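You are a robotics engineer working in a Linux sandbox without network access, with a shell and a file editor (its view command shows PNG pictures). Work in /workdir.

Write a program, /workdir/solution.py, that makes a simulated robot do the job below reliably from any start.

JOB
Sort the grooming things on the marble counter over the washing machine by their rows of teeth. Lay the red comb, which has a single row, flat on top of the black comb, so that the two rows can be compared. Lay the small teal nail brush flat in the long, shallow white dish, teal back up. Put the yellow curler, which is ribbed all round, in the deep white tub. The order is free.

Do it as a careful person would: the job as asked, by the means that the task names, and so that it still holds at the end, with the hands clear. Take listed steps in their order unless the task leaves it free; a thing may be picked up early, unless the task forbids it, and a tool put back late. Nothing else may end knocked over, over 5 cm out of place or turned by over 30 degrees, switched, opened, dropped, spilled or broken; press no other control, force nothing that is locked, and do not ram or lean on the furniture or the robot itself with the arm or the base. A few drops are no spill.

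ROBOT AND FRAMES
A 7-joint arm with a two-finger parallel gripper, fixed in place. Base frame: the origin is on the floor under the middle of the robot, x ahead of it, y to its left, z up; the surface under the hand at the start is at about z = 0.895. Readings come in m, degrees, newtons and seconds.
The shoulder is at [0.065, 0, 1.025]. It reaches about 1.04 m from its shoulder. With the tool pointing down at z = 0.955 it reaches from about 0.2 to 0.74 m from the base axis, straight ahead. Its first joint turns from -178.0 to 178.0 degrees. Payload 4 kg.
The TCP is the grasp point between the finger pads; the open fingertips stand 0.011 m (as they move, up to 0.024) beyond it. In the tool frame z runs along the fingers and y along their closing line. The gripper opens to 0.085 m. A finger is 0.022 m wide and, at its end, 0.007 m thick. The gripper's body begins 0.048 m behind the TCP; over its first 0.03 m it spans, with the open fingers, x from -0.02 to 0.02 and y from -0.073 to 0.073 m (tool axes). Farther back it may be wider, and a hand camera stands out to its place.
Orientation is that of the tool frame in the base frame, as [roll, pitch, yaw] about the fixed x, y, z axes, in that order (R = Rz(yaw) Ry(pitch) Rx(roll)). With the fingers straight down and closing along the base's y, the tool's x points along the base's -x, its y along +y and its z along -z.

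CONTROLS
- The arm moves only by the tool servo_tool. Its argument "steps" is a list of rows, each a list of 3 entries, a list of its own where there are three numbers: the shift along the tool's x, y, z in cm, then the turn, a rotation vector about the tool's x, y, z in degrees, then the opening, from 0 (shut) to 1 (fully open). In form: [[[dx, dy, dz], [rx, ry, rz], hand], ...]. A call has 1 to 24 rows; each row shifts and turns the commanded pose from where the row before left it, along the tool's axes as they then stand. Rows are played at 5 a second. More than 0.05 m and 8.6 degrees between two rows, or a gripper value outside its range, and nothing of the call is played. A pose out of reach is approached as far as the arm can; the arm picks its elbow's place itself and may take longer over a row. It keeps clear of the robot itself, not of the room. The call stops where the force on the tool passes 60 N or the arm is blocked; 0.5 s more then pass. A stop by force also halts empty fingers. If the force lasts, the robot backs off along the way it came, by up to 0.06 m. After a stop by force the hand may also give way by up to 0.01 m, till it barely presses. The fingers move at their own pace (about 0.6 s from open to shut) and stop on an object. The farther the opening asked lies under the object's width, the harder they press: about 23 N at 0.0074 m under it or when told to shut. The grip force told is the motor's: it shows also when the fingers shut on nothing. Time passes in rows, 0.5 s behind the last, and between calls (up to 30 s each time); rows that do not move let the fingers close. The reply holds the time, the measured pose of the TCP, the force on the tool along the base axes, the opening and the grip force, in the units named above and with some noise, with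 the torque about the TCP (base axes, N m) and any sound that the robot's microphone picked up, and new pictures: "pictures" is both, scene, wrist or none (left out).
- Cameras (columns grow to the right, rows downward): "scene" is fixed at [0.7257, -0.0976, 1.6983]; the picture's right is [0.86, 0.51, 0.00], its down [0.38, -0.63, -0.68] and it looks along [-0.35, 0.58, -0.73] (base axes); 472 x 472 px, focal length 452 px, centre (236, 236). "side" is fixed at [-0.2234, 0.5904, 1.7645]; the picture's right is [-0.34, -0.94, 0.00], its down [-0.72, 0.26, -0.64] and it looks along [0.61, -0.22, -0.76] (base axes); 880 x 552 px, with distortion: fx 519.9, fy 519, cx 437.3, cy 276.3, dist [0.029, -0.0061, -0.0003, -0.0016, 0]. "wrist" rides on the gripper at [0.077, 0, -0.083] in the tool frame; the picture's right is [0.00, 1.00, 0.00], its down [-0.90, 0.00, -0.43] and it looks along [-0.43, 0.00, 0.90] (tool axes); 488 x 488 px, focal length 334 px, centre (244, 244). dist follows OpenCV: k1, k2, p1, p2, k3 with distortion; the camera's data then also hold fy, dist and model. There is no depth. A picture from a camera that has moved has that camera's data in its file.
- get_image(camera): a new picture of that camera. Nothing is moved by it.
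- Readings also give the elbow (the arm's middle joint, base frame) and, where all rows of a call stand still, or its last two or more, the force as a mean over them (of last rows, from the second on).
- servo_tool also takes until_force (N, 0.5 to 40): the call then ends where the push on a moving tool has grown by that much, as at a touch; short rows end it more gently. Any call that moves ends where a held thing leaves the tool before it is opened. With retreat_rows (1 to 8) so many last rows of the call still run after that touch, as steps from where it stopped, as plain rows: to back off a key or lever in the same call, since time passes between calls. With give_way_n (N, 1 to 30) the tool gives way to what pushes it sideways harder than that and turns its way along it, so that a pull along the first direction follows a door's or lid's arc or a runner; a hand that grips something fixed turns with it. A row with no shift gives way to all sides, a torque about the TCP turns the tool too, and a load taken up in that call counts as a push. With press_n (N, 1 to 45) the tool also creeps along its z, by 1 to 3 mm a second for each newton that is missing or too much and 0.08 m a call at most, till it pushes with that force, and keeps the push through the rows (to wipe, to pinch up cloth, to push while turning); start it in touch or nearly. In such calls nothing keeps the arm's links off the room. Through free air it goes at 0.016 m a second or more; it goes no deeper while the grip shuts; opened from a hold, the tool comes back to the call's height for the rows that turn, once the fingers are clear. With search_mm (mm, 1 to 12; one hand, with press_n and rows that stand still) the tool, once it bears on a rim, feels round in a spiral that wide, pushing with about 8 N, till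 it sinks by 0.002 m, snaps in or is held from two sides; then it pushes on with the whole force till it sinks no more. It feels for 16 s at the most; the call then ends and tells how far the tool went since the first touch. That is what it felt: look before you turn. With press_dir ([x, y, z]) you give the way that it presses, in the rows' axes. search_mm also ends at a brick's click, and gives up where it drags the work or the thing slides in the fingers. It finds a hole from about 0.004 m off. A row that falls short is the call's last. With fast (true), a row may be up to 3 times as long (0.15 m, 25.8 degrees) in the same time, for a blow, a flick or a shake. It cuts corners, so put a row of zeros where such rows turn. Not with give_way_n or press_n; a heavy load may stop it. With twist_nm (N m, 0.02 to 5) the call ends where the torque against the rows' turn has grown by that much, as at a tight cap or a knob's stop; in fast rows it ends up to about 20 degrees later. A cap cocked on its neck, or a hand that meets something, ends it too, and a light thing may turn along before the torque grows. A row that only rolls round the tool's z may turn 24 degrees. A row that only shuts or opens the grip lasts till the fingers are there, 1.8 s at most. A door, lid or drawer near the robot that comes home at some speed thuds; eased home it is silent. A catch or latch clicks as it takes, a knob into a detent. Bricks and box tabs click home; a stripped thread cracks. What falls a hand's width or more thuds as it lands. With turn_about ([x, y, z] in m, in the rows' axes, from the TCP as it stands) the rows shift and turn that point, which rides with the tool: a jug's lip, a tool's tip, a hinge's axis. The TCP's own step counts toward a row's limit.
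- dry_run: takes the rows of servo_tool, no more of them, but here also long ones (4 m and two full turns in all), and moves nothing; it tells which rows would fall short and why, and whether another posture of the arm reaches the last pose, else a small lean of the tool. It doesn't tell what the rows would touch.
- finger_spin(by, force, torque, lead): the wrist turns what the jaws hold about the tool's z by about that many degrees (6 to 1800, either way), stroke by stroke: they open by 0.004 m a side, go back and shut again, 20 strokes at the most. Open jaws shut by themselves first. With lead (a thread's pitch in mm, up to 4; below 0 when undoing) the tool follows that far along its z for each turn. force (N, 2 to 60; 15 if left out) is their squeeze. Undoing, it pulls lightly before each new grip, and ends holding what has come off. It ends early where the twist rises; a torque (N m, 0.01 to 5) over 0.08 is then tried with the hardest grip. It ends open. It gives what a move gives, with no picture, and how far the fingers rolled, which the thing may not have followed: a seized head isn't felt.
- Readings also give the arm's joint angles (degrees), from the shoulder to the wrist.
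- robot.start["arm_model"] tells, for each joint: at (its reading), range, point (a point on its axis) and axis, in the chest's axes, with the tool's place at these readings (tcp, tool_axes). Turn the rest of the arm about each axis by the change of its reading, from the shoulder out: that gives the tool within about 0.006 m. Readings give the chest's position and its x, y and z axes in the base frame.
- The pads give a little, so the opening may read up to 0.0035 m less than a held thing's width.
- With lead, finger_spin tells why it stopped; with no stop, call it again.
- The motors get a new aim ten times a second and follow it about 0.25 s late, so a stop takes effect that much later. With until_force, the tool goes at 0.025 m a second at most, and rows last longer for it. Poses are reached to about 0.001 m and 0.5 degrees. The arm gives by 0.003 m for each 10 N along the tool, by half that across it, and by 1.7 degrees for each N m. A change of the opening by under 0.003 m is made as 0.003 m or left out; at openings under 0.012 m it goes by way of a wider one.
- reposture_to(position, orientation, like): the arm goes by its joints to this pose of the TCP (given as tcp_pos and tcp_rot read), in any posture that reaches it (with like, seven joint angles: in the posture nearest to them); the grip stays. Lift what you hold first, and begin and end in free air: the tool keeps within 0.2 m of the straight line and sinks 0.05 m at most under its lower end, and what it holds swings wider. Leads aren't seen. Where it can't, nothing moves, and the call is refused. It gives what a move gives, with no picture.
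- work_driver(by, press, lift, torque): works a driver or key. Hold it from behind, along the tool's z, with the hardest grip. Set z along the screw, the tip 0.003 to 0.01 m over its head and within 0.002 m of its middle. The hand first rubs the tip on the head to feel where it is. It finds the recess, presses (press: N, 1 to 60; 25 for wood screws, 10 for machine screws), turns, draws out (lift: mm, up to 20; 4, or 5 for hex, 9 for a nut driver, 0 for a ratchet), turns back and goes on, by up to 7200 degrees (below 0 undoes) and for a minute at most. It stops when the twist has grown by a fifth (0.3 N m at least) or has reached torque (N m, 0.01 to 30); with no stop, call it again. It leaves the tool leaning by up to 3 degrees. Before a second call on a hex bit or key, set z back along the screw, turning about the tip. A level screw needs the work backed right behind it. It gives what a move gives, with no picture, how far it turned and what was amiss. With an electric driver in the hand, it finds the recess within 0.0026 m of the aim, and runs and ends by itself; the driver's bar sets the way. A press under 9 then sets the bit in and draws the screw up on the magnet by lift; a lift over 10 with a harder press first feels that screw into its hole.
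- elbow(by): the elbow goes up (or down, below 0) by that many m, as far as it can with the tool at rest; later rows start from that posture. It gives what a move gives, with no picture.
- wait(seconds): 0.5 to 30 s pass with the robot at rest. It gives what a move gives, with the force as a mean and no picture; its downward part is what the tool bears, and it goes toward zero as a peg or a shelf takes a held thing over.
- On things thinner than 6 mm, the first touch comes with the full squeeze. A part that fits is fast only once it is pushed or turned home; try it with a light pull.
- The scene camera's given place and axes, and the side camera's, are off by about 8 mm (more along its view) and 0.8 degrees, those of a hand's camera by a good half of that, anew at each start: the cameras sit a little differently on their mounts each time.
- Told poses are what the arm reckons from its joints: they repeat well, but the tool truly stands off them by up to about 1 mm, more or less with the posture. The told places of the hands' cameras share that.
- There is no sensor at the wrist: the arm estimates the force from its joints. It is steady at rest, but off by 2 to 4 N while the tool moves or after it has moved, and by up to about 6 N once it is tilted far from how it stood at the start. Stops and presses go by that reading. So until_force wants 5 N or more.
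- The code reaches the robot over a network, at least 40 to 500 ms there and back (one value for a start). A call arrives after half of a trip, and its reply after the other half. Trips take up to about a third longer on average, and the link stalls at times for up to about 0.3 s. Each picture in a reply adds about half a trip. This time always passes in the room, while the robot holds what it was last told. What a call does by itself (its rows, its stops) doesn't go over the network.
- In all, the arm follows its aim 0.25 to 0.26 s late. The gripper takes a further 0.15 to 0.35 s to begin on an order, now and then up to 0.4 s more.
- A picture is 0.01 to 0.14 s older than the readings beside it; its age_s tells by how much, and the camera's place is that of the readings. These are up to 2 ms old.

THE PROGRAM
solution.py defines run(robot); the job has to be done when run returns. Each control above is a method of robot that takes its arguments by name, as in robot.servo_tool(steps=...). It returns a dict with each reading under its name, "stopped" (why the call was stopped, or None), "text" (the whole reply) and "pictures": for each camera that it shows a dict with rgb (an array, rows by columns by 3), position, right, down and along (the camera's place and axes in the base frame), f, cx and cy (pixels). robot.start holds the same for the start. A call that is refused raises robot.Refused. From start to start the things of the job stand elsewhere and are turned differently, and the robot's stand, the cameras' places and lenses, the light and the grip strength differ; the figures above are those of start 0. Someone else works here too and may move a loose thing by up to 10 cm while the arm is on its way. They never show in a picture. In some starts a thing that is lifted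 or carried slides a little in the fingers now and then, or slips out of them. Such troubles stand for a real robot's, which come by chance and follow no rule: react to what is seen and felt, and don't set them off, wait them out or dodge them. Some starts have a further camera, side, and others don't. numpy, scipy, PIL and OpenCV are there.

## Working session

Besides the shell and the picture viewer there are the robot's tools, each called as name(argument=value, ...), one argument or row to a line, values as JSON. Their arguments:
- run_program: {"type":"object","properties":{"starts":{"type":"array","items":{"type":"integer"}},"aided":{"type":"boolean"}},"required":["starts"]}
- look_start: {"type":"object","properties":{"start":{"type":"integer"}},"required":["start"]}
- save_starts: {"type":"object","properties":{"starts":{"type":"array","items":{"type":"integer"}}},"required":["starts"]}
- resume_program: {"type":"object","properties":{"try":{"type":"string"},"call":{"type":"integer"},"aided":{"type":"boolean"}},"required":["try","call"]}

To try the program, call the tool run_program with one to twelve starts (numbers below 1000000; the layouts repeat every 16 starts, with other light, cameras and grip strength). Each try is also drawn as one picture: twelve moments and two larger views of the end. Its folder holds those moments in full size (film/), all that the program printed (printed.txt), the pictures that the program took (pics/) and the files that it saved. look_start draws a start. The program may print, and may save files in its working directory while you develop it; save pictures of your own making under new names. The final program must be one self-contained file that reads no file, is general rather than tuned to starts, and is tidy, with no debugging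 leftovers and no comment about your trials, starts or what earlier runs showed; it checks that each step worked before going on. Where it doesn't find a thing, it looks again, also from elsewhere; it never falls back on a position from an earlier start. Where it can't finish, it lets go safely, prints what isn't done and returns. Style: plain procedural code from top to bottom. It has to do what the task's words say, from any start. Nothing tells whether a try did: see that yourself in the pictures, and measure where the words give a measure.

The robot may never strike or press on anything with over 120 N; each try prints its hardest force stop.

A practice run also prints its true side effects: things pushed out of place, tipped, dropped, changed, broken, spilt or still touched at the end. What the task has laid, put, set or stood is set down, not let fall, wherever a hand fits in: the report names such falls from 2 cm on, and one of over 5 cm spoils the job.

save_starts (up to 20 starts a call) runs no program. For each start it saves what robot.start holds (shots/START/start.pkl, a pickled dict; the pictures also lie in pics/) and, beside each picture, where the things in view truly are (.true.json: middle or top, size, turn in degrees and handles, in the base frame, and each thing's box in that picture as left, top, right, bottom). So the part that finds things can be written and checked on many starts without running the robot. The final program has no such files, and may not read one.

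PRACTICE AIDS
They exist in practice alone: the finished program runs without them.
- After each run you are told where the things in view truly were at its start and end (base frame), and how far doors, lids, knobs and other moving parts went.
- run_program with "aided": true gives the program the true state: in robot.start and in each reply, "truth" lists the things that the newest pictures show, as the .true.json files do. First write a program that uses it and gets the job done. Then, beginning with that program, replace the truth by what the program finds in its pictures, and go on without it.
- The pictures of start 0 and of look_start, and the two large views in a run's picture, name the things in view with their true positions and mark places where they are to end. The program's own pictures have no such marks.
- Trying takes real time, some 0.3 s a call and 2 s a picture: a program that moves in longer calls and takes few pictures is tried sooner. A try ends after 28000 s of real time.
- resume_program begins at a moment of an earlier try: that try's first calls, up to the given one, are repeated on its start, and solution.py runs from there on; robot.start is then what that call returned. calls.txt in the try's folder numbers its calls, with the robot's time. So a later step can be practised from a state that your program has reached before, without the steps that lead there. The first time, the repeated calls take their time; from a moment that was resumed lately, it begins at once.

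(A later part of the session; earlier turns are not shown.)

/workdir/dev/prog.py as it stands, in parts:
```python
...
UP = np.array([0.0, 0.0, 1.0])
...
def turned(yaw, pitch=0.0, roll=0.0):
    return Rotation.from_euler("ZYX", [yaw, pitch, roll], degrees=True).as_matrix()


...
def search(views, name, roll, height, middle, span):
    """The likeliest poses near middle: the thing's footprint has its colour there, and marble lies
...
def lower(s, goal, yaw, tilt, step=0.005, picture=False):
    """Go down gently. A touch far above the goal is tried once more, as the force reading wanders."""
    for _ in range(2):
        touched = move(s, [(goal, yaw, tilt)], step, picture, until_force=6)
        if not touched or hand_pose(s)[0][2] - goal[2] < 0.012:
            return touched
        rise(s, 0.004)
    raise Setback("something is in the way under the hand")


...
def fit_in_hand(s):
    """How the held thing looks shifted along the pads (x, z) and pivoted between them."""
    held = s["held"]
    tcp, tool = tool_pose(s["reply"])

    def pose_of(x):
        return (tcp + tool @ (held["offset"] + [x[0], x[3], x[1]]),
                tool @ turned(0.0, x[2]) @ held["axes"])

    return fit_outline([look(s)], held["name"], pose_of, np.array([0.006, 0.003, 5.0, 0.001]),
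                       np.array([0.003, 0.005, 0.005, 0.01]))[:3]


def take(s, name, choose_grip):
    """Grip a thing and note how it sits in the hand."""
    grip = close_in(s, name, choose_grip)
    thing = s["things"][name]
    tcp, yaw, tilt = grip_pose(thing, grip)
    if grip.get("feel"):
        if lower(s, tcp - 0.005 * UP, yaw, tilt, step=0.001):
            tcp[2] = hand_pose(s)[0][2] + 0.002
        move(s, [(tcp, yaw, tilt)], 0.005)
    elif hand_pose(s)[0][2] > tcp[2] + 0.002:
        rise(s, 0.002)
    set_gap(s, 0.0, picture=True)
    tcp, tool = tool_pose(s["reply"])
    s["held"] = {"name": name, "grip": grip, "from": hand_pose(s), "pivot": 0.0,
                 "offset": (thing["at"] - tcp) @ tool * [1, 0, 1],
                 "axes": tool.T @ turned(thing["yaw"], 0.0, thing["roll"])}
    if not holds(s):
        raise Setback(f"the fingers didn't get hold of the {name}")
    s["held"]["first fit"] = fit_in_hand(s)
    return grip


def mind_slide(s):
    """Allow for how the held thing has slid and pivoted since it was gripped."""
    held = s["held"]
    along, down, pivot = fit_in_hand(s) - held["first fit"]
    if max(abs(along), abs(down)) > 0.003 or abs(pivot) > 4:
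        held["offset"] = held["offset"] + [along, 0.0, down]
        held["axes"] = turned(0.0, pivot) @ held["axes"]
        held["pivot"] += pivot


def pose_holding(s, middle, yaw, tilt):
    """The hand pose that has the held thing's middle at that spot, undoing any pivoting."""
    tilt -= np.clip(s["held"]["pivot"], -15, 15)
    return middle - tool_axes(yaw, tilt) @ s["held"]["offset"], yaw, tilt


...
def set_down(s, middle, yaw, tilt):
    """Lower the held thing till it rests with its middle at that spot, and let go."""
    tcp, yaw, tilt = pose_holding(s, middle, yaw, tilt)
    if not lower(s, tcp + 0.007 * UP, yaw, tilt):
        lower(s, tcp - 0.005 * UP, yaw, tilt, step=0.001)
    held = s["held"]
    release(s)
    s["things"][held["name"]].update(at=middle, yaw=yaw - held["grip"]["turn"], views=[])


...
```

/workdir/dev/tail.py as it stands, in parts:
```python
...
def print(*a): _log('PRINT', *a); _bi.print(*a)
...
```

View /workdir/runs/008_start48/film.png

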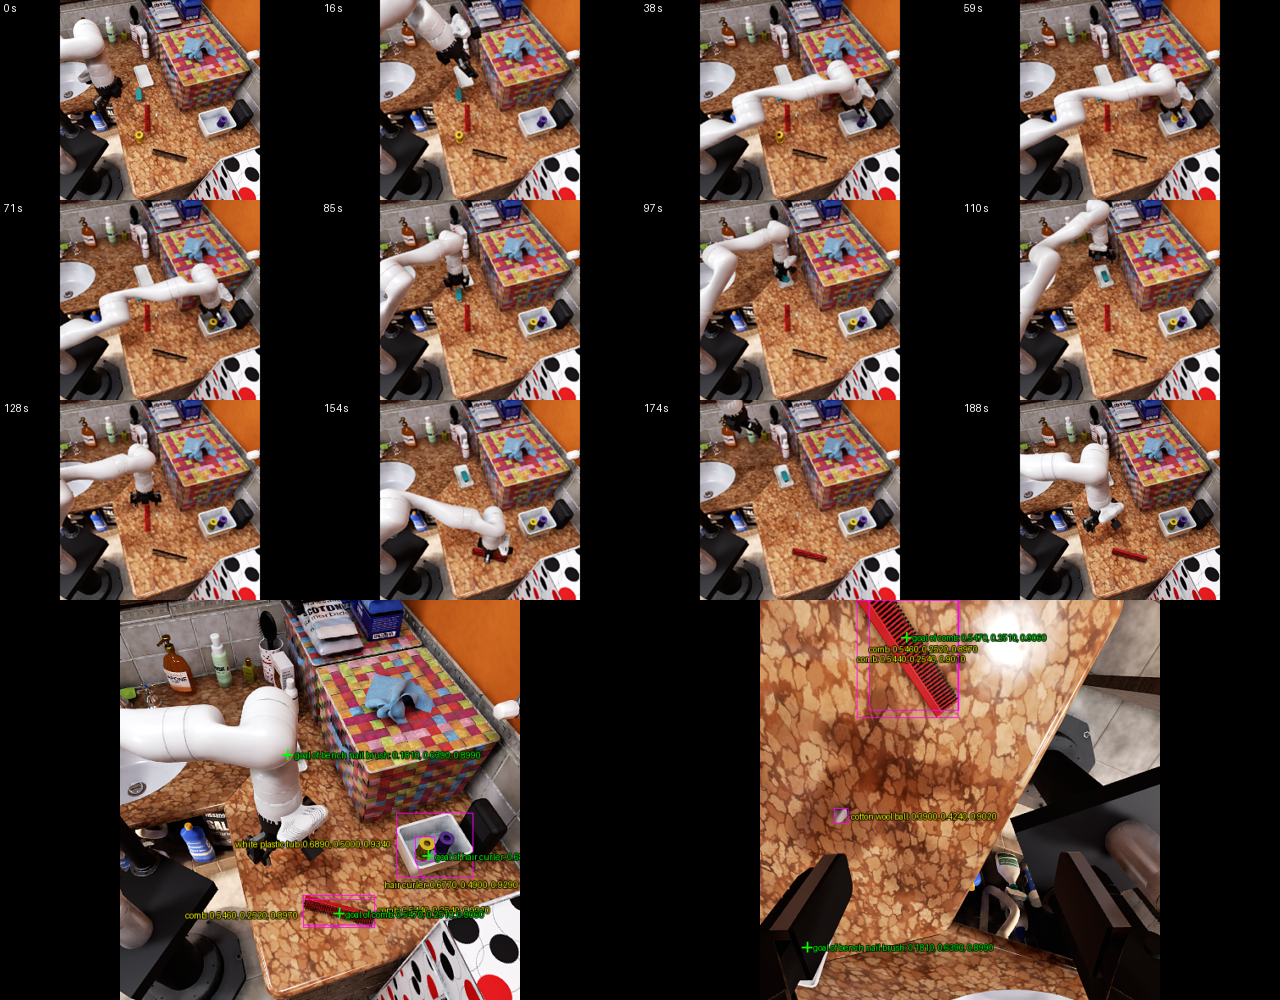

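```bash
cd /workdir; cut -c1-190 runs/008_start48/trace.txt | sed 's/  */ /g'
```

```text
mount [0. 0. 0. 0. 0. 0.] free [0.55 0.55 0.55 0.55 0.55 0.55 0.55 0.55 0.55 0.55 0.55 0.55 0.55 0.55
 0.55 0.55 0.55 0.55]
t4 survey>travel n4 [0.3427 0.2831 1.1796] rel100 tilt0 gap0.0852 J[ 45 13 0 68 0 100 100] F[1.4, 1.6, -1.6] PIC0 
t10 survey>travel n19 [0.0847 0.4774 1.3112] rel0 tilt20 gap0.0852 J[ 67 18 -38 42 16 103 -8] F[-0.7, 1.3, 0.8] PIC1 
t13 survey>travel n13 [0.2477 0.4637 1.3298] rel0 tilt22 gap0.0852 J[ 55 21 -31 32 17 107 -6] F[-0.1, 1.5, 1.0] PIC2 
t16 survey>travel n13 [0.401 0.3657 1.3293] rel0 tilt30 gap0.0852 J[ 30 12 -25 49 8 91 -4] F[0.5, 2.4, -0.3] PIC3 
t19 survey>travel n13 [0.5051 0.227 1.3293] rel0 tilt28 gap0.0852 J[ 16 13 -17 46 6 94 -3] F[-0.4, 3.2, -0.1] PIC4 
t23 survey>travel n17 [0.3973 0.2826 1.1498] rel-70 tilt0 gap0.0852 J[ 33 18 -11 66 4 96 -73] F[1.1, 0.3, 0.6] PIC5 
mount [1.2 1. 4.7 1.6 8.8 6.4] free [0.55 0.57 0.7 0.87 0.93 0.74 0.72 0.72 0.66 0.67 0.68 0.7 0.71 0.76
 0.79 0.77 0.69 0.6 ]
 -> tub [0.6894 0.5018] yaw44.9 roll0 m0.65 s2.32 0.8s
 -> dish [0.1802 0.6413] yaw135.0 roll0 m0.92 s3.17 0.7s
 -> purple curler [0.7169 0.5291] yaw0.0 roll0 m0.87 s2.00 0.2s
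 -> curler [0.378 0.2598] yaw0.0 roll0 m0.62 s4.22 0.6s
 -> brush [0.2384 0.489 ] yaw124.4 roll0 m0.91 s3.66 1.9s
 -> red comb [0.3492 0.3903] yaw120.3 roll0 m0.75 s5.18 1.5s
 -> black comb [0.546 0.2536] yaw11.9 roll0 m0.60 s3.83 1.6s
t38 curler_job>inspect_tub>travel n21 [0.6777 0.4909 1.074 ] rel6 tilt29 gap0.0600 J[ 32 54 -25 26 19 74 2] F[0.4, 1.2, 0.3] PIC6 
 -> tub [0.688 0.5004] yaw45.2 roll0 m0.79 s0.71 0.2s
 -> purple curler [0.7166 0.5312] yaw0.0 roll0 m0.63 s1.00 0.0s
 -> curler None 0.0s
t42 curler_job>take>close_in>travel n17 [0.377 0.2536 1.0582] rel32 tilt26 gap0.0852 J[-27 3 -53 109 -20 52 55] F[0.9, 1.1, -0.4] PIC7 
 -> curler [0.3786 0.2608] yaw0.0 roll0 m0.75 s1.00 0.1s
t45 curler_job>take>close_in>lower n11 [0.3767 0.2563 1.0103] rel31 tilt26 gap0.0600 J[-25 8 -56 115 -15 41 50] F[0.9, 0.1, 0.7] PIC8 
 -> curler [0.3784 0.2603] yaw0.0 roll0 m0.61 s1.00 0.1s
t46 curler_job>take>close_in n2 [0.3769 0.2553 1.0091] rel31 tilt26 gap0.0600 J[-25 8 -56 115 -15 41 50] F[0.2, 0.9, 0.1] 
t49 curler_job>take>close_in>lower n11 [0.377 0.255 0.9604] rel31 tilt26 gap0.0600 J[-19 14 -53 120 -9 31 47] F[-0.4, 1.5, -0.2] PIC9 
 -> curler [0.3784 0.2598] yaw0.0 roll0 m0.58 s1.00 0.1s
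t51 curler_job>take>set_gap n3 [0.377 0.2551 0.9609] rel31 tilt26 gap0.0381 J[-19 14 -53 120 -9 31 47] F[-0.7, 1.4, 3.0] PIC10 
 -> in hand [-0.4 -2.5 -5. ]
t56 curler_job>carry n20 [0.5703 0.4044 0.9847] rel7 tilt26 gap0.0381 J[ 24 34 -22 79 14 43 -2] F[1.2, 0.7, -0.5] PIC11 
 -> in hand [-0.1 -0.1 -1.9]
t58 curler_job n12 [0.6725 0.4855 1.052 ] rel7 tilt26 gap0.0381 J[ 33 54 -20 26 15 75 4] F[-0.2, -0.3, -0.4] PIC12 
 -> tub [0.6882 0.501 ] yaw45.2 roll0 m0.86 s0.69 0.2s
 -> purple curler [0.7165 0.5312] yaw0.0 roll0 m0.61 s1.00 0.0s
 -> in hand [-1.4 1.1 -1.8]
t60 curler_job n2 [0.674 0.486 1.0544] rel7 tilt23 gap0.0381 J[ 36 62 -18 7 15 88 6] F[0.0, -0.3, -0.1] 
t64 curler_job>set_down>lower n17 [0.6736 0.4864 0.9766] rel7 tilt23 gap0.0381 J[ 32 58 -19 32 14 69 3] F[0.5, -0.6, 0.6] 
t68 curler_job>set_down>lower n14 [0.6745 0.4873 0.9658] rel7 tilt23 gap0.0381 J[ 32 58 -19 34 15 67 3] F[-0.9, -1.2, 4.3] 
t69 curler_job>set_down>release>set_gap n3 [0.6745 0.4871 0.9639] rel7 tilt23 gap0.0467 J[ 32 58 -18 35 15 66 3] F[1.5, 0.2, -1.4] 
t71 curler_job>set_down>release>rise n7 [0.6679 0.4821 1.0434] rel7 tilt23 gap0.0467 J[ 34 57 -18 21 14 80 5] F[1.7, 2.0, -0.3] 
t73 curler_job>inspect_tub>travel n4 [0.6768 0.4894 1.0753] rel7 tilt29 gap0.0597 J[ 33 53 -19 26 13 74 4] F[-1.2, 0.3, -0.2] PIC13 
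 -> tub [0.688 0.5005] yaw45.3 roll0 m0.81 s0.71 0.2s
 -> purple curler [0.7164 0.531 ] yaw0.0 roll0 m0.61 s1.00 0.0s
 -> curler [0.675 0.49 ] yaw0.0 roll0 m0.78 s1.00 0.1s
t78 brush_job>inspect>travel n21 [0.2383 0.4905 1.0361] rel-0 tilt-0 gap0.0852 J[ 54 33 -30 67 16 84 -12] F[1.2, 0.3, 0.3] PIC14 
 -> brush [0.2374 0.4876] yaw126.2 roll0 m0.70 s1.00 0.4s
t82 brush_job>take>close_in>travel n14 [0.2372 0.4879 1.0329] rel56 tilt-0 gap0.0852 J[ 48 35 -42 68 23 84 39] F[-0.6, 1.1, 1.1] PIC15 
 -> brush [0.2394 0.4872] yaw124.5 roll0 m0.88 s1.00 0.4s
t85 brush_job>take>close_in>lower n11 [0.2394 0.4869 0.9833] rel55 tilt-0 gap0.0553 J[ 48 37 -41 74 24 77 37] F[-0.5, 1.4, 1.7] PIC16 
 -> brush [0.2394 0.4866] yaw125.0 roll0 m0.88 s1.00 0.5s
t86 brush_job>take>close_in n2 [0.2393 0.4869 0.9834] rel55 tilt-0 gap0.0553 J[ 48 37 -41 74 24 77 37] F[-0.4, 1.4, 1.8] 
t90 brush_job>take>close_in>lower n12 [0.2391 0.4864 0.9335] rel55 tilt0 gap0.0553 J[ 47 40 -40 80 26 69 35] F[1.2, 1.2, 1.8] PIC17 
 -> brush [0.2404 0.4856] yaw124.3 roll0 m0.72 s1.00 0.4s
t92 brush_job>take>set_gap n3 [0.2392 0.4866 0.934 ] rel55 tilt0 gap0.0340 J[ 47 40 -40 80 26 69 35] F[0.9, 1.4, 2.1] PIC18 
 -> in hand [-1.9 1.2 2.1]
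t100 brush_job>carry n33 [0.197 0.6236 0.9582] rel-123 tilt0 gap0.0340 J[ 78 50 1 44 -1 86 -122] F[0.7, 0.2, -1.4] PIC19 
 -> dish [0.1807 0.642 ] yaw134.7 roll0 m0.85 s0.68 0.3s
 -> in hand [-2.1 1.6 -1.7]
t101 brush_job>set_down>lower n4 [0.1975 0.6245 0.9455] rel-123 tilt0 gap0.0340 J[ 78 51 1 46 -1 84 -122] F[-0.1, -1.1, -0.4] 
t104 brush_job>set_down>lower n14 [0.1977 0.6247 0.9379] rel-123 tilt0 gap0.0340 J[ 78 51 1 46 -1 82 -122] F[-0.1, -0.1, 1.7] stopped in row 13: the force on the tool changed by
t106 brush_job>set_down>release>set_gap n3 [0.1977 0.6247 0.9378] rel-123 tilt0 gap0.0420 J[ 78 51 1 46 -1 82 -122] F[0.0, -0.1, 0.7] 
t108 brush_job>set_down>release>rise n7 [0.1977 0.6251 1.0174] rel-123 tilt-0 gap0.0420 J[ 78 51 1 31 -1 98 -122] F[2.1, 1.2, 1.1] 
t110 brush_job>inspect>travel n9 [0.1978 0.624 1.0451] rel-150 tilt-0 gap0.0852 J[ 78 52 6 25 -5 103 -149] F[-0.3, 1.1, 0.1] PIC20 
 -> brush [0.2007 0.6292] yaw-44.3 roll0 m0.86 s1.00 0.5s
t116 comb_job>inspect>travel n23 [0.5459 0.2536 1.0105] rel-150 tilt-0 gap0.0852 J[ 37 35 18 66 -10 81 -142] F[0.9, 2.2, 0.4] PIC21 
 -> black comb [0.5463 0.2535] yaw12.0 roll0 m0.86 s1.00 0.3s
t121 comb_job>inspect>travel n20 [0.3496 0.3918 1.0087] rel-90 tilt0 gap0.0852 J[ 52 26 -3 79 2 74 -91] F[1.4, 0.9, 0.5] PIC22 
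 -> red comb [0.3498 0.3905] yaw120.4 roll0 m0.87 s1.00 0.3s
t128 comb_job>take>close_in>travel n29 [0.3502 0.3902 1.0191] rel67 tilt-0 gap0.0852 J[ 30 31 -40 78 20 79 51] F[1.3, 0.7, -0.8] PIC23 
 -> red comb [0.35 0.3891] yaw120.5 roll0 m0.80 s1.00 0.3s
t131 comb_job>take>close_in>lower n11 [0.3493 0.3892 0.9692] rel67 tilt0 gap0.0440 J[ 30 33 -39 84 21 70 50] F[1.0, 0.9, 0.3] PIC24 
 -> red comb [0.3499 0.3897] yaw120.5 roll0 m0.86 s1.00 0.3s
t133 comb_job>take>close_in n2 [0.3506 0.3895 0.9689] rel67 tilt-0 gap0.0440 J[ 30 33 -39 83 21 71 49] F[-0.7, 0.6, 0.3] 
t135 comb_job>take>close_in>lower n10 [0.3491 0.3899 0.9246] rel67 tilt-0 gap0.0440 J[ 31 36 -37 88 23 64 48] F[0.4, 1.4, -0.2] PIC25 
 -> red comb [0.3501 0.3897] yaw120.4 roll0 m0.79 s1.00 0.3s
t139 comb_job>take>lower n12 [0.3504 0.3899 0.9169] rel67 tilt-0 gap0.0444 J[ 31 36 -37 89 24 63 47] F[2.0, 0.9, 4.2] 
t140 comb_job>take n2 [0.3505 0.3896 0.917 ] rel67 tilt0 gap0.0440 J[ 30 36 -37 89 23 62 48] F[0.7, 0.0, 0.0] 
t141 comb_job>take>set_gap n3 [0.3505 0.3899 0.9185] rel67 tilt0 gap0.0299 J[ 30 36 -37 89 23 63 48] F[0.5, -0.4, 4.5] PIC26 
 -> in hand [-0.1 -2.1 0.8]
t146 comb_job>carry n22 [0.537 0.2969 0.945 ] rel-20 tilt-0 gap0.0299 J[ 28 39 -8 69 6 72 -24] F[1.1, 1.2, -1.4] PIC27 
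 -> black comb [0.5459 0.254 ] yaw11.9 roll0 m0.57 s0.68 0.3s
 -> in hand [-1.5 -1.6 0.9]
t148 comb_job>carry n6 [0.5463 0.2538 0.9427] rel-15 tilt-0 gap0.0299 J[ 22 38 -10 73 6 70 -20] F[0.9, 2.0, -0.1] 
t150 comb_job>set_down>lower n4 [0.5459 0.2537 0.9291] rel-15 tilt0 gap0.0299 J[ 22 38 -10 75 6 68 -20] F[0.5, 2.3, 0.2] 
t153 comb_job>set_down>lower n13 [0.5462 0.2543 0.9226] rel-16 tilt0 gap0.0299 J[ 22 38 -9 75 6 66 -21] F[-0.5, -0.6, 0.8] stopped in row 12: the force on the tool changed by as much 
t154 comb_job>set_down>release>set_gap n3 [0.5454 0.2538 0.9224] rel-16 tilt-0 gap0.0381 J[ 22 39 -9 75 6 67 -21] F[0.4, 0.9, -0.1] 
t156 comb_job>set_down>release>rise n7 [0.546 0.2543 1.0022] rel-16 tilt-0 gap0.0381 J[ 22 35 -10 66 5 79 -20] F[-0.8, 0.9, -1.1] 
t158 comb_job>inspect>travel n6 [0.545 0.2532 1.0165] rel0 tilt0 gap0.0852 J[ 21 35 -13 64 8 82 -5] F[1.0, 0.1, -0.5] PIC28 
 -> red comb [0.5439 0.2549] yaw11.7 roll0 m0.68 s1.00 0.3s
t165 survey>travel n25 [0.3433 0.2829 1.1809] rel100 tilt0 gap0.0852 J[ 16 17 -43 66 11 101 90] F[0.3, 0.8, -2.2] 
t169 survey>travel n7 [0.375 0.2468 1.1794] rel115 tilt-0 gap0.0852 J[ 38 12 -1 68 0 100 115] F[0.5, 2.0, -0.1] PIC29 
t174 survey>travel n19 [0.1436 0.472 1.311 ] rel15 tilt20 gap0.0852 J[ 74 16 -3 41 -6 104 16] F[1.4, 0.4, -1.3] PIC30 
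t177 survey>travel n13 [0.3027 0.4377 1.3298] rel15 tilt22 gap0.0852 J[ 59 20 6 32 -11 108 17] F[-0.5, 2.0, 0.7] PIC31 
t180 survey>travel n13 [0.4428 0.3216 1.3301] rel15 tilt30 gap0.0852 J[ 41 12 11 48 -14 94 20] F[-0.3, 2.1, -0.9] PIC32 
t184 survey>travel n13 [0.5301 0.1711 1.3293] rel15 tilt28 gap0.0852 J[ 25 13 18 46 -17 96 21] F[0.9, 0.1, -0.4] PIC33 
t188 survey>travel n17 [0.4276 0.2392 1.1503] rel-55 tilt-0 gap0.0852 J[ 49 18 25 67 -7 97 -48] F[2.1, -0.6, -0.9] PIC34 
 -> tub [0.6893 0.5019] yaw44.5 roll0 m0.62 s2.55 0.9s
 -> dish [0.1801 0.6412] yaw134.9 roll0 m0.88 s2.44 0.9s
 -> purple curler [0.7173 0.5298] yaw0.0 roll0 m0.58 s2.32 0.2s
 -> curler [0.6787 0.4934] yaw0.0 roll0 m0.66 s2.67 0.9s
 -> brush [0.1995 0.6293] yaw-44.2 roll0 m0.81 s2.46 2.4s
 -> red comb [0.5443 0.255 ] yaw11.5 roll0 m0.77 s4.00 1.8s
 -> black comb None 1.8s
PRINT All three things are in their places.
```

```bash
cd /workdir; cat > dev/ed.py <<'E'
s=open('/workdir/dev/prog.py').read()
def rep(a,b,n=1):
    global s
    assert s.count(a)==n,(a,s.count(a))
    s=s.replace(a,b)
def between(a,b,new):
    global s
    i=s.index(a); j=s.index(b,i)
    s=s[:i]+new+s[j:]
def save(debug=True):
    open('/workdir/dev/prog.py','w').write(s)
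    open('/workdir/solution.py','w').write(s+(open('/workdir/dev/tail.py').read() if debug else ''))
    compile(s,'p','exec')
E
cat > dev/brief.py <<'E'
import sys,re,glob
for d in sys.argv[1:]:
    T=open(d+'/trace.txt').read().split('\n')
    print('==',d[5:],[l for l in T if l.startswith('t')][-1].split()[0])
    hand=[]; low=[]; last=''
    for l in T:
        if l.startswith('t'): last=l
        if l.startswith('PRINT') and 'All three' not in l: print('  ',last.split()[0],last.split()[1],l[6:])
        if 'in hand' in l: hand.append(last.split()[1][:2]+re.sub(' +',' ',l.split('hand')[1]))
        m=re.search(r'-> (.*?) \[.* m([\d.]+) s([\d.]+)',l)
        if m and float(m[2])<0.45: low.append(f"{last.split()[0]}:{m[1]}:{m[2]}")
    print('   hand',' '.join(hand)); 
    if low: print('   low',' '.join(low))
E
python - <<'E'
import sys; sys.path.insert(0,'/workdir/dev')
from ed import *
rep('''    along, down, pivot = fit_in_hand(s) - held["first fit"]
    if max(abs(along), abs(down)) > 0.003 or abs(pivot) > 4:
        held["offset"] = held["offset"] + [along, 0.0, down]
        held["axes"] = turned(0.0, pivot) @ held["axes"]
        held["pivot"] += pivot
''','''    change = fit_in_hand(s) - held["first fit"]
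    along, down, pivot = change * (abs(change) > [0.003, 0.005, 7.0])  # less is the fit's own scatter
    held["offset"] = held["offset"] + [along, 0.0, down]
    held["axes"] = turned(0.0, pivot) @ held["axes"]
    held["pivot"] += pivot
''')
rep('''    """The hand pose that has the held thing's middle at that spot, undoing any pivoting."""
    tilt -= np.clip(s["held"]["pivot"], -15, 15)
''','''    """The hand pose that has the held thing's middle at that spot."""
''')
rep('''    tcp, yaw, tilt = pose_holding(s, middle, yaw, tilt)
    if not lower(s, tcp + 0.007 * UP, yaw, tilt):
        lower(s, tcp - 0.005 * UP, yaw, tilt, step=0.001)
    held = s["held"]
''','''    held = s["held"]
    tcp, yaw, tilt = pose_holding(s, middle, yaw, tilt - np.clip(held["pivot"], -12, 12))
    if not lower(s, tcp + 0.006 * UP, yaw, tilt):
        lower(s, tcp - 0.007 * UP, yaw, tilt, step=0.001)
''')
rep("if lower(s, tcp - 0.005 * UP, yaw, tilt, step=0.001):","if lower(s, tcp - 0.009 * UP, yaw, tilt, step=0.001):")
rep("goal[2] < 0.012:","goal[2] < 0.015:")
save()
E
```

```text
(no output)
```

run_program(
  starts=[49,50,51,52,53,54,55,56],
)

```text
start 49: the program ran to its end; ended at 177 s after 59 calls; force stops 0; side effects: none; picture: runs/009_start49/film.png
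truly, at the start (base frame, m): comb middle [0.361, 0.349, 0.897], turned -103.0 degrees; comb middle [0.533, 0.327, 0.897], turned -101.0 degrees; bench nail brush middle [0.246, 0.441, 0.911], turned 70.0 degrees; wax disc dish top [0.199, 0.621, 0.899], turned -45.0 degrees; hair curler middle [0.436, 0.265, 0.925], turned -37.0 degrees; white plastic tub top [0.707, 0.481, 0.899], turned -45.0 degrees; wax disc dish middle [0.199, 0.621, 0.901], turned -45.0 degrees; washing machine half load key middle [0.139, 0.396, 0.768], slid to -0.0 (shut 0.0, open 0.004)
truly, at the end (base frame, m): comb middle [0.532, 0.326, 0.901], turned -101.0 degrees; comb middle [0.533, 0.327, 0.897], turned -101.0 degrees; bench nail brush middle [0.2, 0.621, 0.915], turned -45.0 degrees; wax disc dish top [0.199, 0.621, 0.899], turned -45.0 degrees; hair curler middle [0.695, 0.47, 0.929], turned -25.0 degrees; white plastic tub top [0.707, 0.481, 0.899], turned -45.0 degrees; cotton wool ball middle [0.355, 0.459, 0.902]; washing machine programme dial middle [0.304, 0.225, 0.757], turned to 0.0 degrees (shut 0.0, open 270.0); white plastic tub middle [0.707, 0.481, 0.934], turned -45.0 degrees
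truly, parts that move: washing machine half load key slides from 0 (shut) to 4 (open) mm: -0 at the start, -0 to -0 on the way, -0 at the end; washing machine programme dial turns from 0 (shut) to 270 (open) degrees: 0 at the start, 0 to 0 on the way, 0 at the end; right woven basket lid turns from 0 (shut) to 92 (open) degrees: -0 at the start, -0 to -0 on the way, -0 at the end; towel radiator return valve turns from 0 (shut) to 180 (open) degrees: 180 at the start, 180 to 180 on the way, 180 at the end; washing machine door turns from 0 (shut) to 125 (open) degrees: 0 at the start, 0 to 0 on the way, 0 at the end
All three things are in their places.

start 50: the program ran to its end; ended at 447 s after 114 calls; force stops 2, the hardest at 60 N; side effects: none; picture: runs/009_start50/film.png
truly, at the start (base frame, m): comb middle [0.179, 0.295, 0.897], turned 105.0 degrees; comb middle [0.424, 0.317, 0.897], turned -12.0 degrees; bench nail brush middle [0.213, 0.407, 0.911], turned -75.0 degrees; wax disc dish top [0.112, 0.566, 0.899], turned -45.0 degrees; hair curler middle [0.365, 0.233, 0.925], turned 83.0 degrees; white plastic tub top [0.62, 0.427, 0.899], turned -45.0 degrees; cotton wool ball middle [0.284, 0.388, 0.902]; washing machine programme dial middle [0.234, 0.155, 0.757], turned to 0.0 degrees (shut 0.0, open 270.0)
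truly, at the end (base frame, m): comb middle [0.422, 0.318, 0.901], turned -11.0 degrees; comb middle [0.424, 0.317, 0.897], turned -12.0 degrees; bench nail brush middle [0.11, 0.566, 0.915], turned 135.0 degrees; wax disc dish top [0.112, 0.566, 0.899], turned -45.0 degrees; hair curler middle [0.613, 0.419, 0.929], turned 78.0 degrees; white plastic tub top [0.62, 0.427, 0.899], turned -45.0 degrees; cotton wool ball middle [0.284, 0.388, 0.902]; white plastic tub middle [0.62, 0.427, 0.934], turned -45.0 degrees; light blue cleaning cloth middle [0.365, 0.675, 1.171], its own corners [[0.34, 0.683, 1.155], [0.415, 0.624, 1.157], [0.457, 0.688, 1.155], [0.278, 0.767, 1.158]], 41% lying open; hair curler middle [0.648, 0.455, 0.929], turned -45.0 degrees; towel radiator return valve middle [0.602, 0.588, 1.3], turned to 180.0 degrees (shut 0.0, open 180.0); right woven basket lid middle [0.374, 0.697, 1.15], turned to -0.0 degrees (shut 0.0, open 92.0); right woven basket middle [0.376, 0.699, 1.02], turned -45.0 degrees; manicure case middle [0.715, 0.508, 0.971], turned -45.0 degrees; washing machine programme dial middle [0.234, 0.155, 0.757], turned to 0.0 degrees (shut 0.0, open 270.0); wax disc dish middle [0.112, 0.566, 0.901], turned -45.0 degrees
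truly, parts that move: washing machine programme dial turns from 0 (shut) to 270 (open) degrees: 0 at the start, 0 to 0 on the way, 0 at the end; right woven basket lid turns from 0 (shut) to 92 (open) degrees: -0 at the start, -0 to -0 on the way, -0 at the end; towel radiator return valve turns from 0 (shut) to 180 (open) degrees: 180 at the start, 180 to 180 on the way, 180 at the end; washing machine door turns from 0 (shut) to 125 (open) degrees: 0 at the start, 0 to 0 on the way, 0 at the end; dotted shoe rack clear flap turns from 0 (shut) to 170 (open) degrees: -0 at the start, -0 to -0 on the way, -0 at the end
Setback: stopped in row 16: the force on the tool passed its limit at 60 N (the readings are from after the stop); the commanded pose is now the measured one
Setback: stopped in row 20: the force on the tool passed its limit at 60 N (the readings are from after the stop); the commanded pose is now the measured one
Setback: stopped in row 17: the arm was blocked (hand on something outside); the commanded pose is now the measured one
Setback: stopped in row 15: the arm was blocked (hand on something outside); the commanded pose is now the measured one
Not done: the red comb on the black one

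start 51: the program ran to its end; ended at 195 s after 61 calls; force stops 0; side effects: none; picture: runs/009_start51/film.png
truly, at the start (base frame, m): comb middle [0.311, 0.433, 0.897], turned 58.0 degrees; comb middle [0.458, 0.382, 0.897], turned -62.0 degrees; bench nail brush middle [0.178, 0.447, 0.911], turned -81.0 degrees; wax disc dish top [0.218, 0.673, 0.899], turned -45.0 degrees; hair curler middle [0.423, 0.255, 0.925], turned -1.0 degrees; white plastic tub top [0.725, 0.533, 0.899], turned -45.0 degrees; cotton wool ball middle [0.39, 0.494, 0.902]; washing machine programme dial middle [0.34, 0.261, 0.757], turned to 0.0 degrees (shut 0.0, open 270.0); washing machine half load key middle [0.175, 0.432, 0.768], slid to -0.0 (shut 0.0, open 0.004)
truly, at the end (base frame, m): comb middle [0.457, 0.383, 0.901], turned -61.0 degrees; comb middle [0.458, 0.382, 0.897], turned -62.0 degrees; bench nail brush middle [0.234, 0.657, 0.915], turned 135.0 degrees; wax disc dish top [0.218, 0.673, 0.899], turned -45.0 degrees; hair curler middle [0.712, 0.521, 0.929], turned -17.0 degrees; white plastic tub top [0.726, 0.533, 0.899], turned -45.0 degrees; cotton wool ball middle [0.39, 0.494, 0.902]; washing machine programme dial middle [0.34, 0.261, 0.757], turned to 0.0 degrees (shut 0.0, open 270.0)
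truly, parts that move: washing machine programme dial turns from 0 (shut) to 270 (open) degrees: 0 at the start, 0 to 0 on the way, 0 at the end; washing machine half load key slides from 0 (shut) to 4 (open) mm: -0 at the start, -0 to -0 on the way, -0 at the end; right woven basket lid turns from 0 (shut) to 92 (open) degrees: -0 at the start, -0 to -0 on the way, -0 at the end; towel radiator return valve turns from 0 (shut) to 180 (open) degrees: 180 at the start, 180 to 180 on the way, 180 at the end; washing machine door turns from 0 (shut) to 125 (open) degrees: 0 at the start, 0 to 0 on the way, 0 at the end
All three things are in their places.

start 52: the program ran to its end; ended at 210 s after 58 calls; force stops 0; side effects: none; picture: runs/009_start52/film.png
truly, at the start (base frame, m): comb middle [0.229, 0.286, 0.897], turned 138.0 degrees; comb middle [0.482, 0.34, 0.897], turned 22.0 degrees; bench nail brush middle [0.204, 0.48, 0.911], turned -17.0 degrees; wax disc dish top [0.13, 0.619, 0.899], turned -45.0 degrees; hair curler middle [0.34, 0.265, 0.925], turned 71.0 degrees; white plastic tub top [0.638, 0.48, 0.899], turned -45.0 degrees; cotton wool ball middle [0.319, 0.424, 0.902]; light blue cleaning cloth middle [0.4, 0.71, 1.171], its own corners [[0.376, 0.718, 1.155], [0.451, 0.659, 1.157], [0.492, 0.723, 1.155], [0.313, 0.802, 1.158]], 41% lying open; white plastic tub middle [0.638, 0.48, 0.934], turned -45.0 degrees
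truly, at the end (base frame, m): comb middle [0.485, 0.341, 0.901], turned 23.0 degrees; comb middle [0.482, 0.34, 0.897], turned 22.0 degrees; bench nail brush middle [0.137, 0.612, 0.915], turned -45.0 degrees; wax disc dish top [0.13, 0.619, 0.899], turned -45.0 degrees; hair curler middle [0.633, 0.474, 0.929], turned 110.0 degrees; cotton wool ball middle [0.319, 0.424, 0.902]; white plastic tub middle [0.638, 0.48, 0.934], turned -45.0 degrees; hair curler middle [0.666, 0.508, 0.929], turned -45.0 degrees; washing machine programme dial middle [0.269, 0.19, 0.757], turned to 0.0 degrees (shut 0.0, open 270.0)
truly, parts that move: washing machine programme dial turns from 0 (shut) to 270 (open) degrees: 0 at the start, 0 to 0 on the way, 0 at the end; right woven basket lid turns from 0 (shut) to 92 (open) degrees: -0 at the start, -0 to -0 on the way, -0 at the end; towel radiator return valve turns from 0 (shut) to 180 (open) degrees: 180 at the start, 180 to 180 on the way, 180 at the end; washing machine door turns from 0 (shut) to 125 (open) degrees: 0 at the start, 0 to 0 on the way, 0 at the end
All three things are in their places.

start 53: the program ran to its end; ended at 199 s after 65 calls; force stops 0; side effects: none; picture: runs/009_start53/film.png
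truly, at the start (base frame, m): comb middle [0.345, 0.194, 0.897], turned -159.0 degrees; comb middle [0.499, 0.189, 0.897], turned -110.0 degrees; bench nail brush middle [0.111, 0.432, 0.911], turned 159.0 degrees; wax disc dish top [0.227, 0.552, 0.899], turned 155.0 degrees; hair curler middle [0.291, 0.393, 0.925], turned -43.0 degrees; white plastic tub top [0.668, 0.449, 0.899], turned -45.0 degrees; wax disc dish middle [0.227, 0.552, 0.901], turned 155.0 degrees; cotton wool ball middle [0.319, 0.424, 0.902]; washing machine power key middle [0.076, 0.389, 0.768], slid to -0.0 (shut 0.0, open 0.004); washing machine half load key middle [0.104, 0.361, 0.768], slid to -0.0 (shut 0.0, open 0.004)
truly, at the end (base frame, m): comb middle [0.497, 0.19, 0.901], turned -110.0 degrees; comb middle [0.499, 0.19, 0.897], turned -110.0 degrees; bench nail brush middle [0.206, 0.562, 0.915], turned 154.0 degrees; wax disc dish top [0.227, 0.552, 0.899], turned 155.0 degrees; hair curler middle [0.656, 0.438, 0.929], turned -19.0 degrees; white plastic tub top [0.668, 0.449, 0.899], turned -45.0 degrees; cotton wool ball middle [0.319, 0.424, 0.902]; white plastic tub middle [0.668, 0.449, 0.934], turned -45.0 degrees; hair curler middle [0.696, 0.478, 0.929], turned -45.0 degrees; washing machine programme dial middle [0.269, 0.19, 0.757], turned to 0.0 degrees (shut 0.0, open 270.0); wax disc dish middle [0.227, 0.552, 0.901], turned 155.0 degrees
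truly, parts that move: washing machine power key slides from 0 (shut) to 4 (open) mm: -0 at the start, -0 to -0 on the way, -0 at the end; washing machine half load key slides from 0 (shut) to 4 (open) mm: -0 at the start, -0 to -0 on the way, -0 at the end; washing machine programme dial turns from 0 (shut) to 270 (open) degrees: 0 at the start, 0 to 0 on the way, 0 at the end; right woven basket lid turns from 0 (shut) to 92 (open) degrees: -0 at the start, -0 to -0 on the way, -0 at the end; towel radiator return valve turns from 0 (shut) to 180 (open) degrees: 180 at the start, 180 to 180 on the way, 180 at the end; washing machine soap drawer slides from 0 (shut) to 150 (open) mm: 0 at the start, 0 to 0 on the way, 0 at the end; washing machine door turns from 0 (shut) to 125 (open) degrees: 0 at the start, 0 to 0 on the way, 0 at the end; dotted shoe rack clear flap turns from 0 (shut) to 170 (open) degrees: -0 at the start, -0 to -0 on the way, -0 at the end
All three things are in their places.

start 54: the program ran to its end; ended at 429 s after 116 calls; force stops 0; side effects: none; picture: runs/009_start54/film.png
truly, at the start (base frame, m): comb middle [0.342, 0.244, 0.897], turned -53.0 degrees; comb middle [0.559, 0.297, 0.897], turned -69.0 degrees; bench nail brush middle [0.182, 0.431, 0.911], turned -31.0 degrees; wax disc dish top [0.238, 0.521, 0.899], turned 151.0 degrees; hair curler middle [0.44, 0.13, 0.925], turned -103.0 degrees; white plastic tub top [0.727, 0.405, 0.899], turned -45.0 degrees; wax disc dish middle [0.238, 0.521, 0.901], turned 151.0 degrees; washing machine power key middle [0.111, 0.425, 0.768], slid to -0.0 (shut 0.0, open 0.004); washing machine half load key middle [0.139, 0.396, 0.768], slid to -0.0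 (shut 0.0, open 0.004); cotton wool ball middle [0.355, 0.459, 0.902]
truly, at the end (base frame, m): comb middle [0.517, 0.276, 0.897], turned -67.0 degrees; comb middle [0.558, 0.296, 0.897], turned -69.0 degrees; bench nail brush middle [0.238, 0.521, 0.915], turned -29.0 degrees; wax disc dish top [0.238, 0.521, 0.899], turned 151.0 degrees; hair curler middle [0.718, 0.395, 0.929], turned -107.0 degrees; white plastic tub top [0.727, 0.405, 0.899], turned -45.0 degrees; cotton wool ball middle [0.355, 0.459, 0.902]; white plastic tub middle [0.727, 0.405, 0.934], turned -45.0 degrees; washing machine programme dial middle [0.304, 0.225, 0.757], turned to 0.0 degrees (shut 0.0, open 270.0); wax disc dish middle [0.238, 0.521, 0.901], turned 151.0 degrees; hair curler middle [0.756, 0.434, 0.929], turned -45.0 degrees
truly, parts that move: washing machine power key slides from 0 (shut) to 4 (open) mm: -0 at the start, -0 to -0 on the way, -0 at the end; washing machine half load key slides from 0 (shut) to 4 (open) mm: -0 at the start, -0 to -0 on the way, -0 at the end; washing machine programme dial turns from 0 (shut) to 270 (open) degrees: 0 at the start, 0 to 0 on the way, 0 at the end; right woven basket lid turns from 0 (shut) to 92 (open) degrees: -0 at the start, -0 to -0 on the way, -0 at the end; dotted shoe rack clear flap turns from 0 (shut) to 170 (open) degrees: -0 at the start, -0 to -0 on the way, -0 at the end; door thumb turn turns from 0 (shut) to 90 (open) degrees: -0 at the start, -0 to -0 on the way, -0 at the end; washing machine door turns from 0 (shut) to 125 (open) degrees: 0 at the start, 0 to 0 on the way, 0 at the end
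Setback: the red comb slipped out of the fingers
Setback: the red comb slipped out of the fingers
Setback: the fingers didn't get hold of the red comb
Setback: the fingers didn't get hold of the red comb
Not done: the red comb on the black one

start 55: the program ran to its end; ended at 319 s after 95 calls; force stops 0; side effects: none; picture: runs/009_start55/film.png
truly, at the start (base frame, m): comb middle [0.369, 0.36, 0.897], turned 33.0 degrees; comb middle [0.44, 0.285, 0.897], turned -143.0 degrees; bench nail brush middle [0.236, 0.397, 0.911], turned 103.0 degrees; wax disc dish top [0.27, 0.528, 0.899], turned 135.0 degrees; hair curler middle [0.52, 0.192, 0.925], turned 1.0 degrees; wax disc dish middle [0.27, 0.528, 0.901], turned 135.0 degrees; washing machine power key middle [0.111, 0.425, 0.768], slid to -0.0 (shut 0.0, open 0.004); washing machine half load key middle [0.14, 0.396, 0.768], slid to -0.0 (shut 0.0, open 0.004); cotton wool ball middle [0.355, 0.459, 0.902]; washing machine soap drawer middle [0.052, 0.585, 0.777], slid to 0.0 (shut 0.0, open 0.15)
truly, at the end (base frame, m): comb middle [0.441, 0.285, 0.901], turned -144.0 degrees; comb middle [0.441, 0.285, 0.897], turned -143.0 degrees; bench nail brush middle [0.269, 0.528, 0.915], turned 135.0 degrees; wax disc dish top [0.27, 0.528, 0.899], turned 135.0 degrees; hair curler middle [0.718, 0.449, 0.929], turned 45.0 degrees; cotton wool ball middle [0.355, 0.459, 0.902]; wax disc dish middle [0.27, 0.528, 0.901], turned 135.0 degrees; washing machine programme dial middle [0.304, 0.225, 0.757], turned to 0.0 degrees (shut 0.0, open 270.0); white plastic tub middle [0.728, 0.46, 0.934], turned -45.0 degrees
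truly, parts that move: washing machine power key slides from 0 (shut) to 4 (open) mm: -0 at the start, -0 to -0 on the way, -0 at the end; washing machine half load key slides from 0 (shut) to 4 (open) mm: -0 at the start, -0 to -0 on the way, -0 at the end; washing machine soap drawer slides from 0 (shut) to 150 (open) mm: 0 at the start, 0 to 0 on the way, 0 at the end; washing machine programme dial turns from 0 (shut) to 270 (open) degrees: 0 at the start, 0 to 0 on the way, 0 at the end; right woven basket lid turns from 0 (shut) to 92 (open) degrees: -0 at the start, -0 to -0 on the way, -0 at the end; towel radiator return valve turns from 0 (shut) to 180 (open) degrees: 180 at the start, 180 to 180 on the way, 180 at the end; dotted shoe rack clear flap turns from 0 (shut) to 170 (open) degrees: -0 at the start, -0 to -0 on the way, -0 at the end; washing machine door turns from 0 (shut) to 125 (open) degrees: 0 at the start, 0 to 0 on the way, 0 at the end
Setback: the curler slipped out of the fingers
Setback: the curler slipped out of the fingers
All three things are in their places.

start 56: the program ran to its end; ended at 300 s after 80 calls; force stops 0; side effects: none; picture: runs/009_start56/film.png
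truly, at the start (base frame, m): comb middle [0.33, 0.335, 0.897], turned 179.0 degrees; comb middle [0.616, 0.344, 0.897], turned -19.0 degrees; bench nail brush middle [0.271, 0.496, 0.911], turned 130.0 degrees; wax disc dish top [0.243, 0.648, 0.899], turned -45.0 degrees; hair curler middle [0.452, 0.24, 0.925], turned -1.0 degrees; white plastic tub top [0.751, 0.508, 0.899], turned -45.0 degrees; cotton wool ball middle [0.39, 0.494, 0.902]; wax disc dish middle [0.243, 0.648, 0.901], turned -45.0 degrees; washing machine half load key middle [0.175, 0.432, 0.768], slid to -0.0 (shut 0.0, open 0.004); washing machine power key middle [0.147, 0.46, 0.768], slid to -0.0 (shut 0.0, open 0.004)
truly, at the end (base frame, m): comb middle [0.617, 0.345, 0.901], turned -19.0 degrees; comb middle [0.616, 0.344, 0.897], turned -19.0 degrees; bench nail brush middle [0.263, 0.63, 0.915], turned -45.0 degrees; wax disc dish top [0.243, 0.648, 0.899], turned -45.0 degrees; hair curler middle [0.743, 0.497, 0.929], turned 12.0 degrees; white plastic tub top [0.751, 0.508, 0.899], turned -45.0 degrees; cotton wool ball middle [0.39, 0.494, 0.902]; washing machine programme dial middle [0.34, 0.261, 0.757], turned to 0.0 degrees (shut 0.0, open 270.0); wax disc dish middle [0.243, 0.648, 0.901], turned -45.0 degrees; washing machine half load key middle [0.175, 0.432, 0.768], slid to -0.0 (shut 0.0, open 0.004)
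truly, parts that move: washing machine half load key slides from 0 (shut) to 4 (open) mm: -0 at the start, -0 to -0 on the way, -0 at the end; washing machine power key slides from 0 (shut) to 4 (open) mm: -0 at the start, -0 to -0 on the way, -0 at the end; washing machine programme dial turns from 0 (shut) to 270 (open) degrees: 0 at the start, 0 to 0 on the way, 0 at the end; towel radiator return valve turns from 0 (shut) to 180 (open) degrees: 180 at the start, 180 to 180 on the way, 180 at the end; right woven basket lid turns from 0 (shut) to 92 (open) degrees: -0 at the start, -0 to -0 on the way, -0 at the end; washing machine door turns from 0 (shut) to 125 (open) degrees: 0 at the start, 0 to 0 on the way, 0 at the end
Setback: the red comb slipped out of the fingers
All three things are in their places.
```

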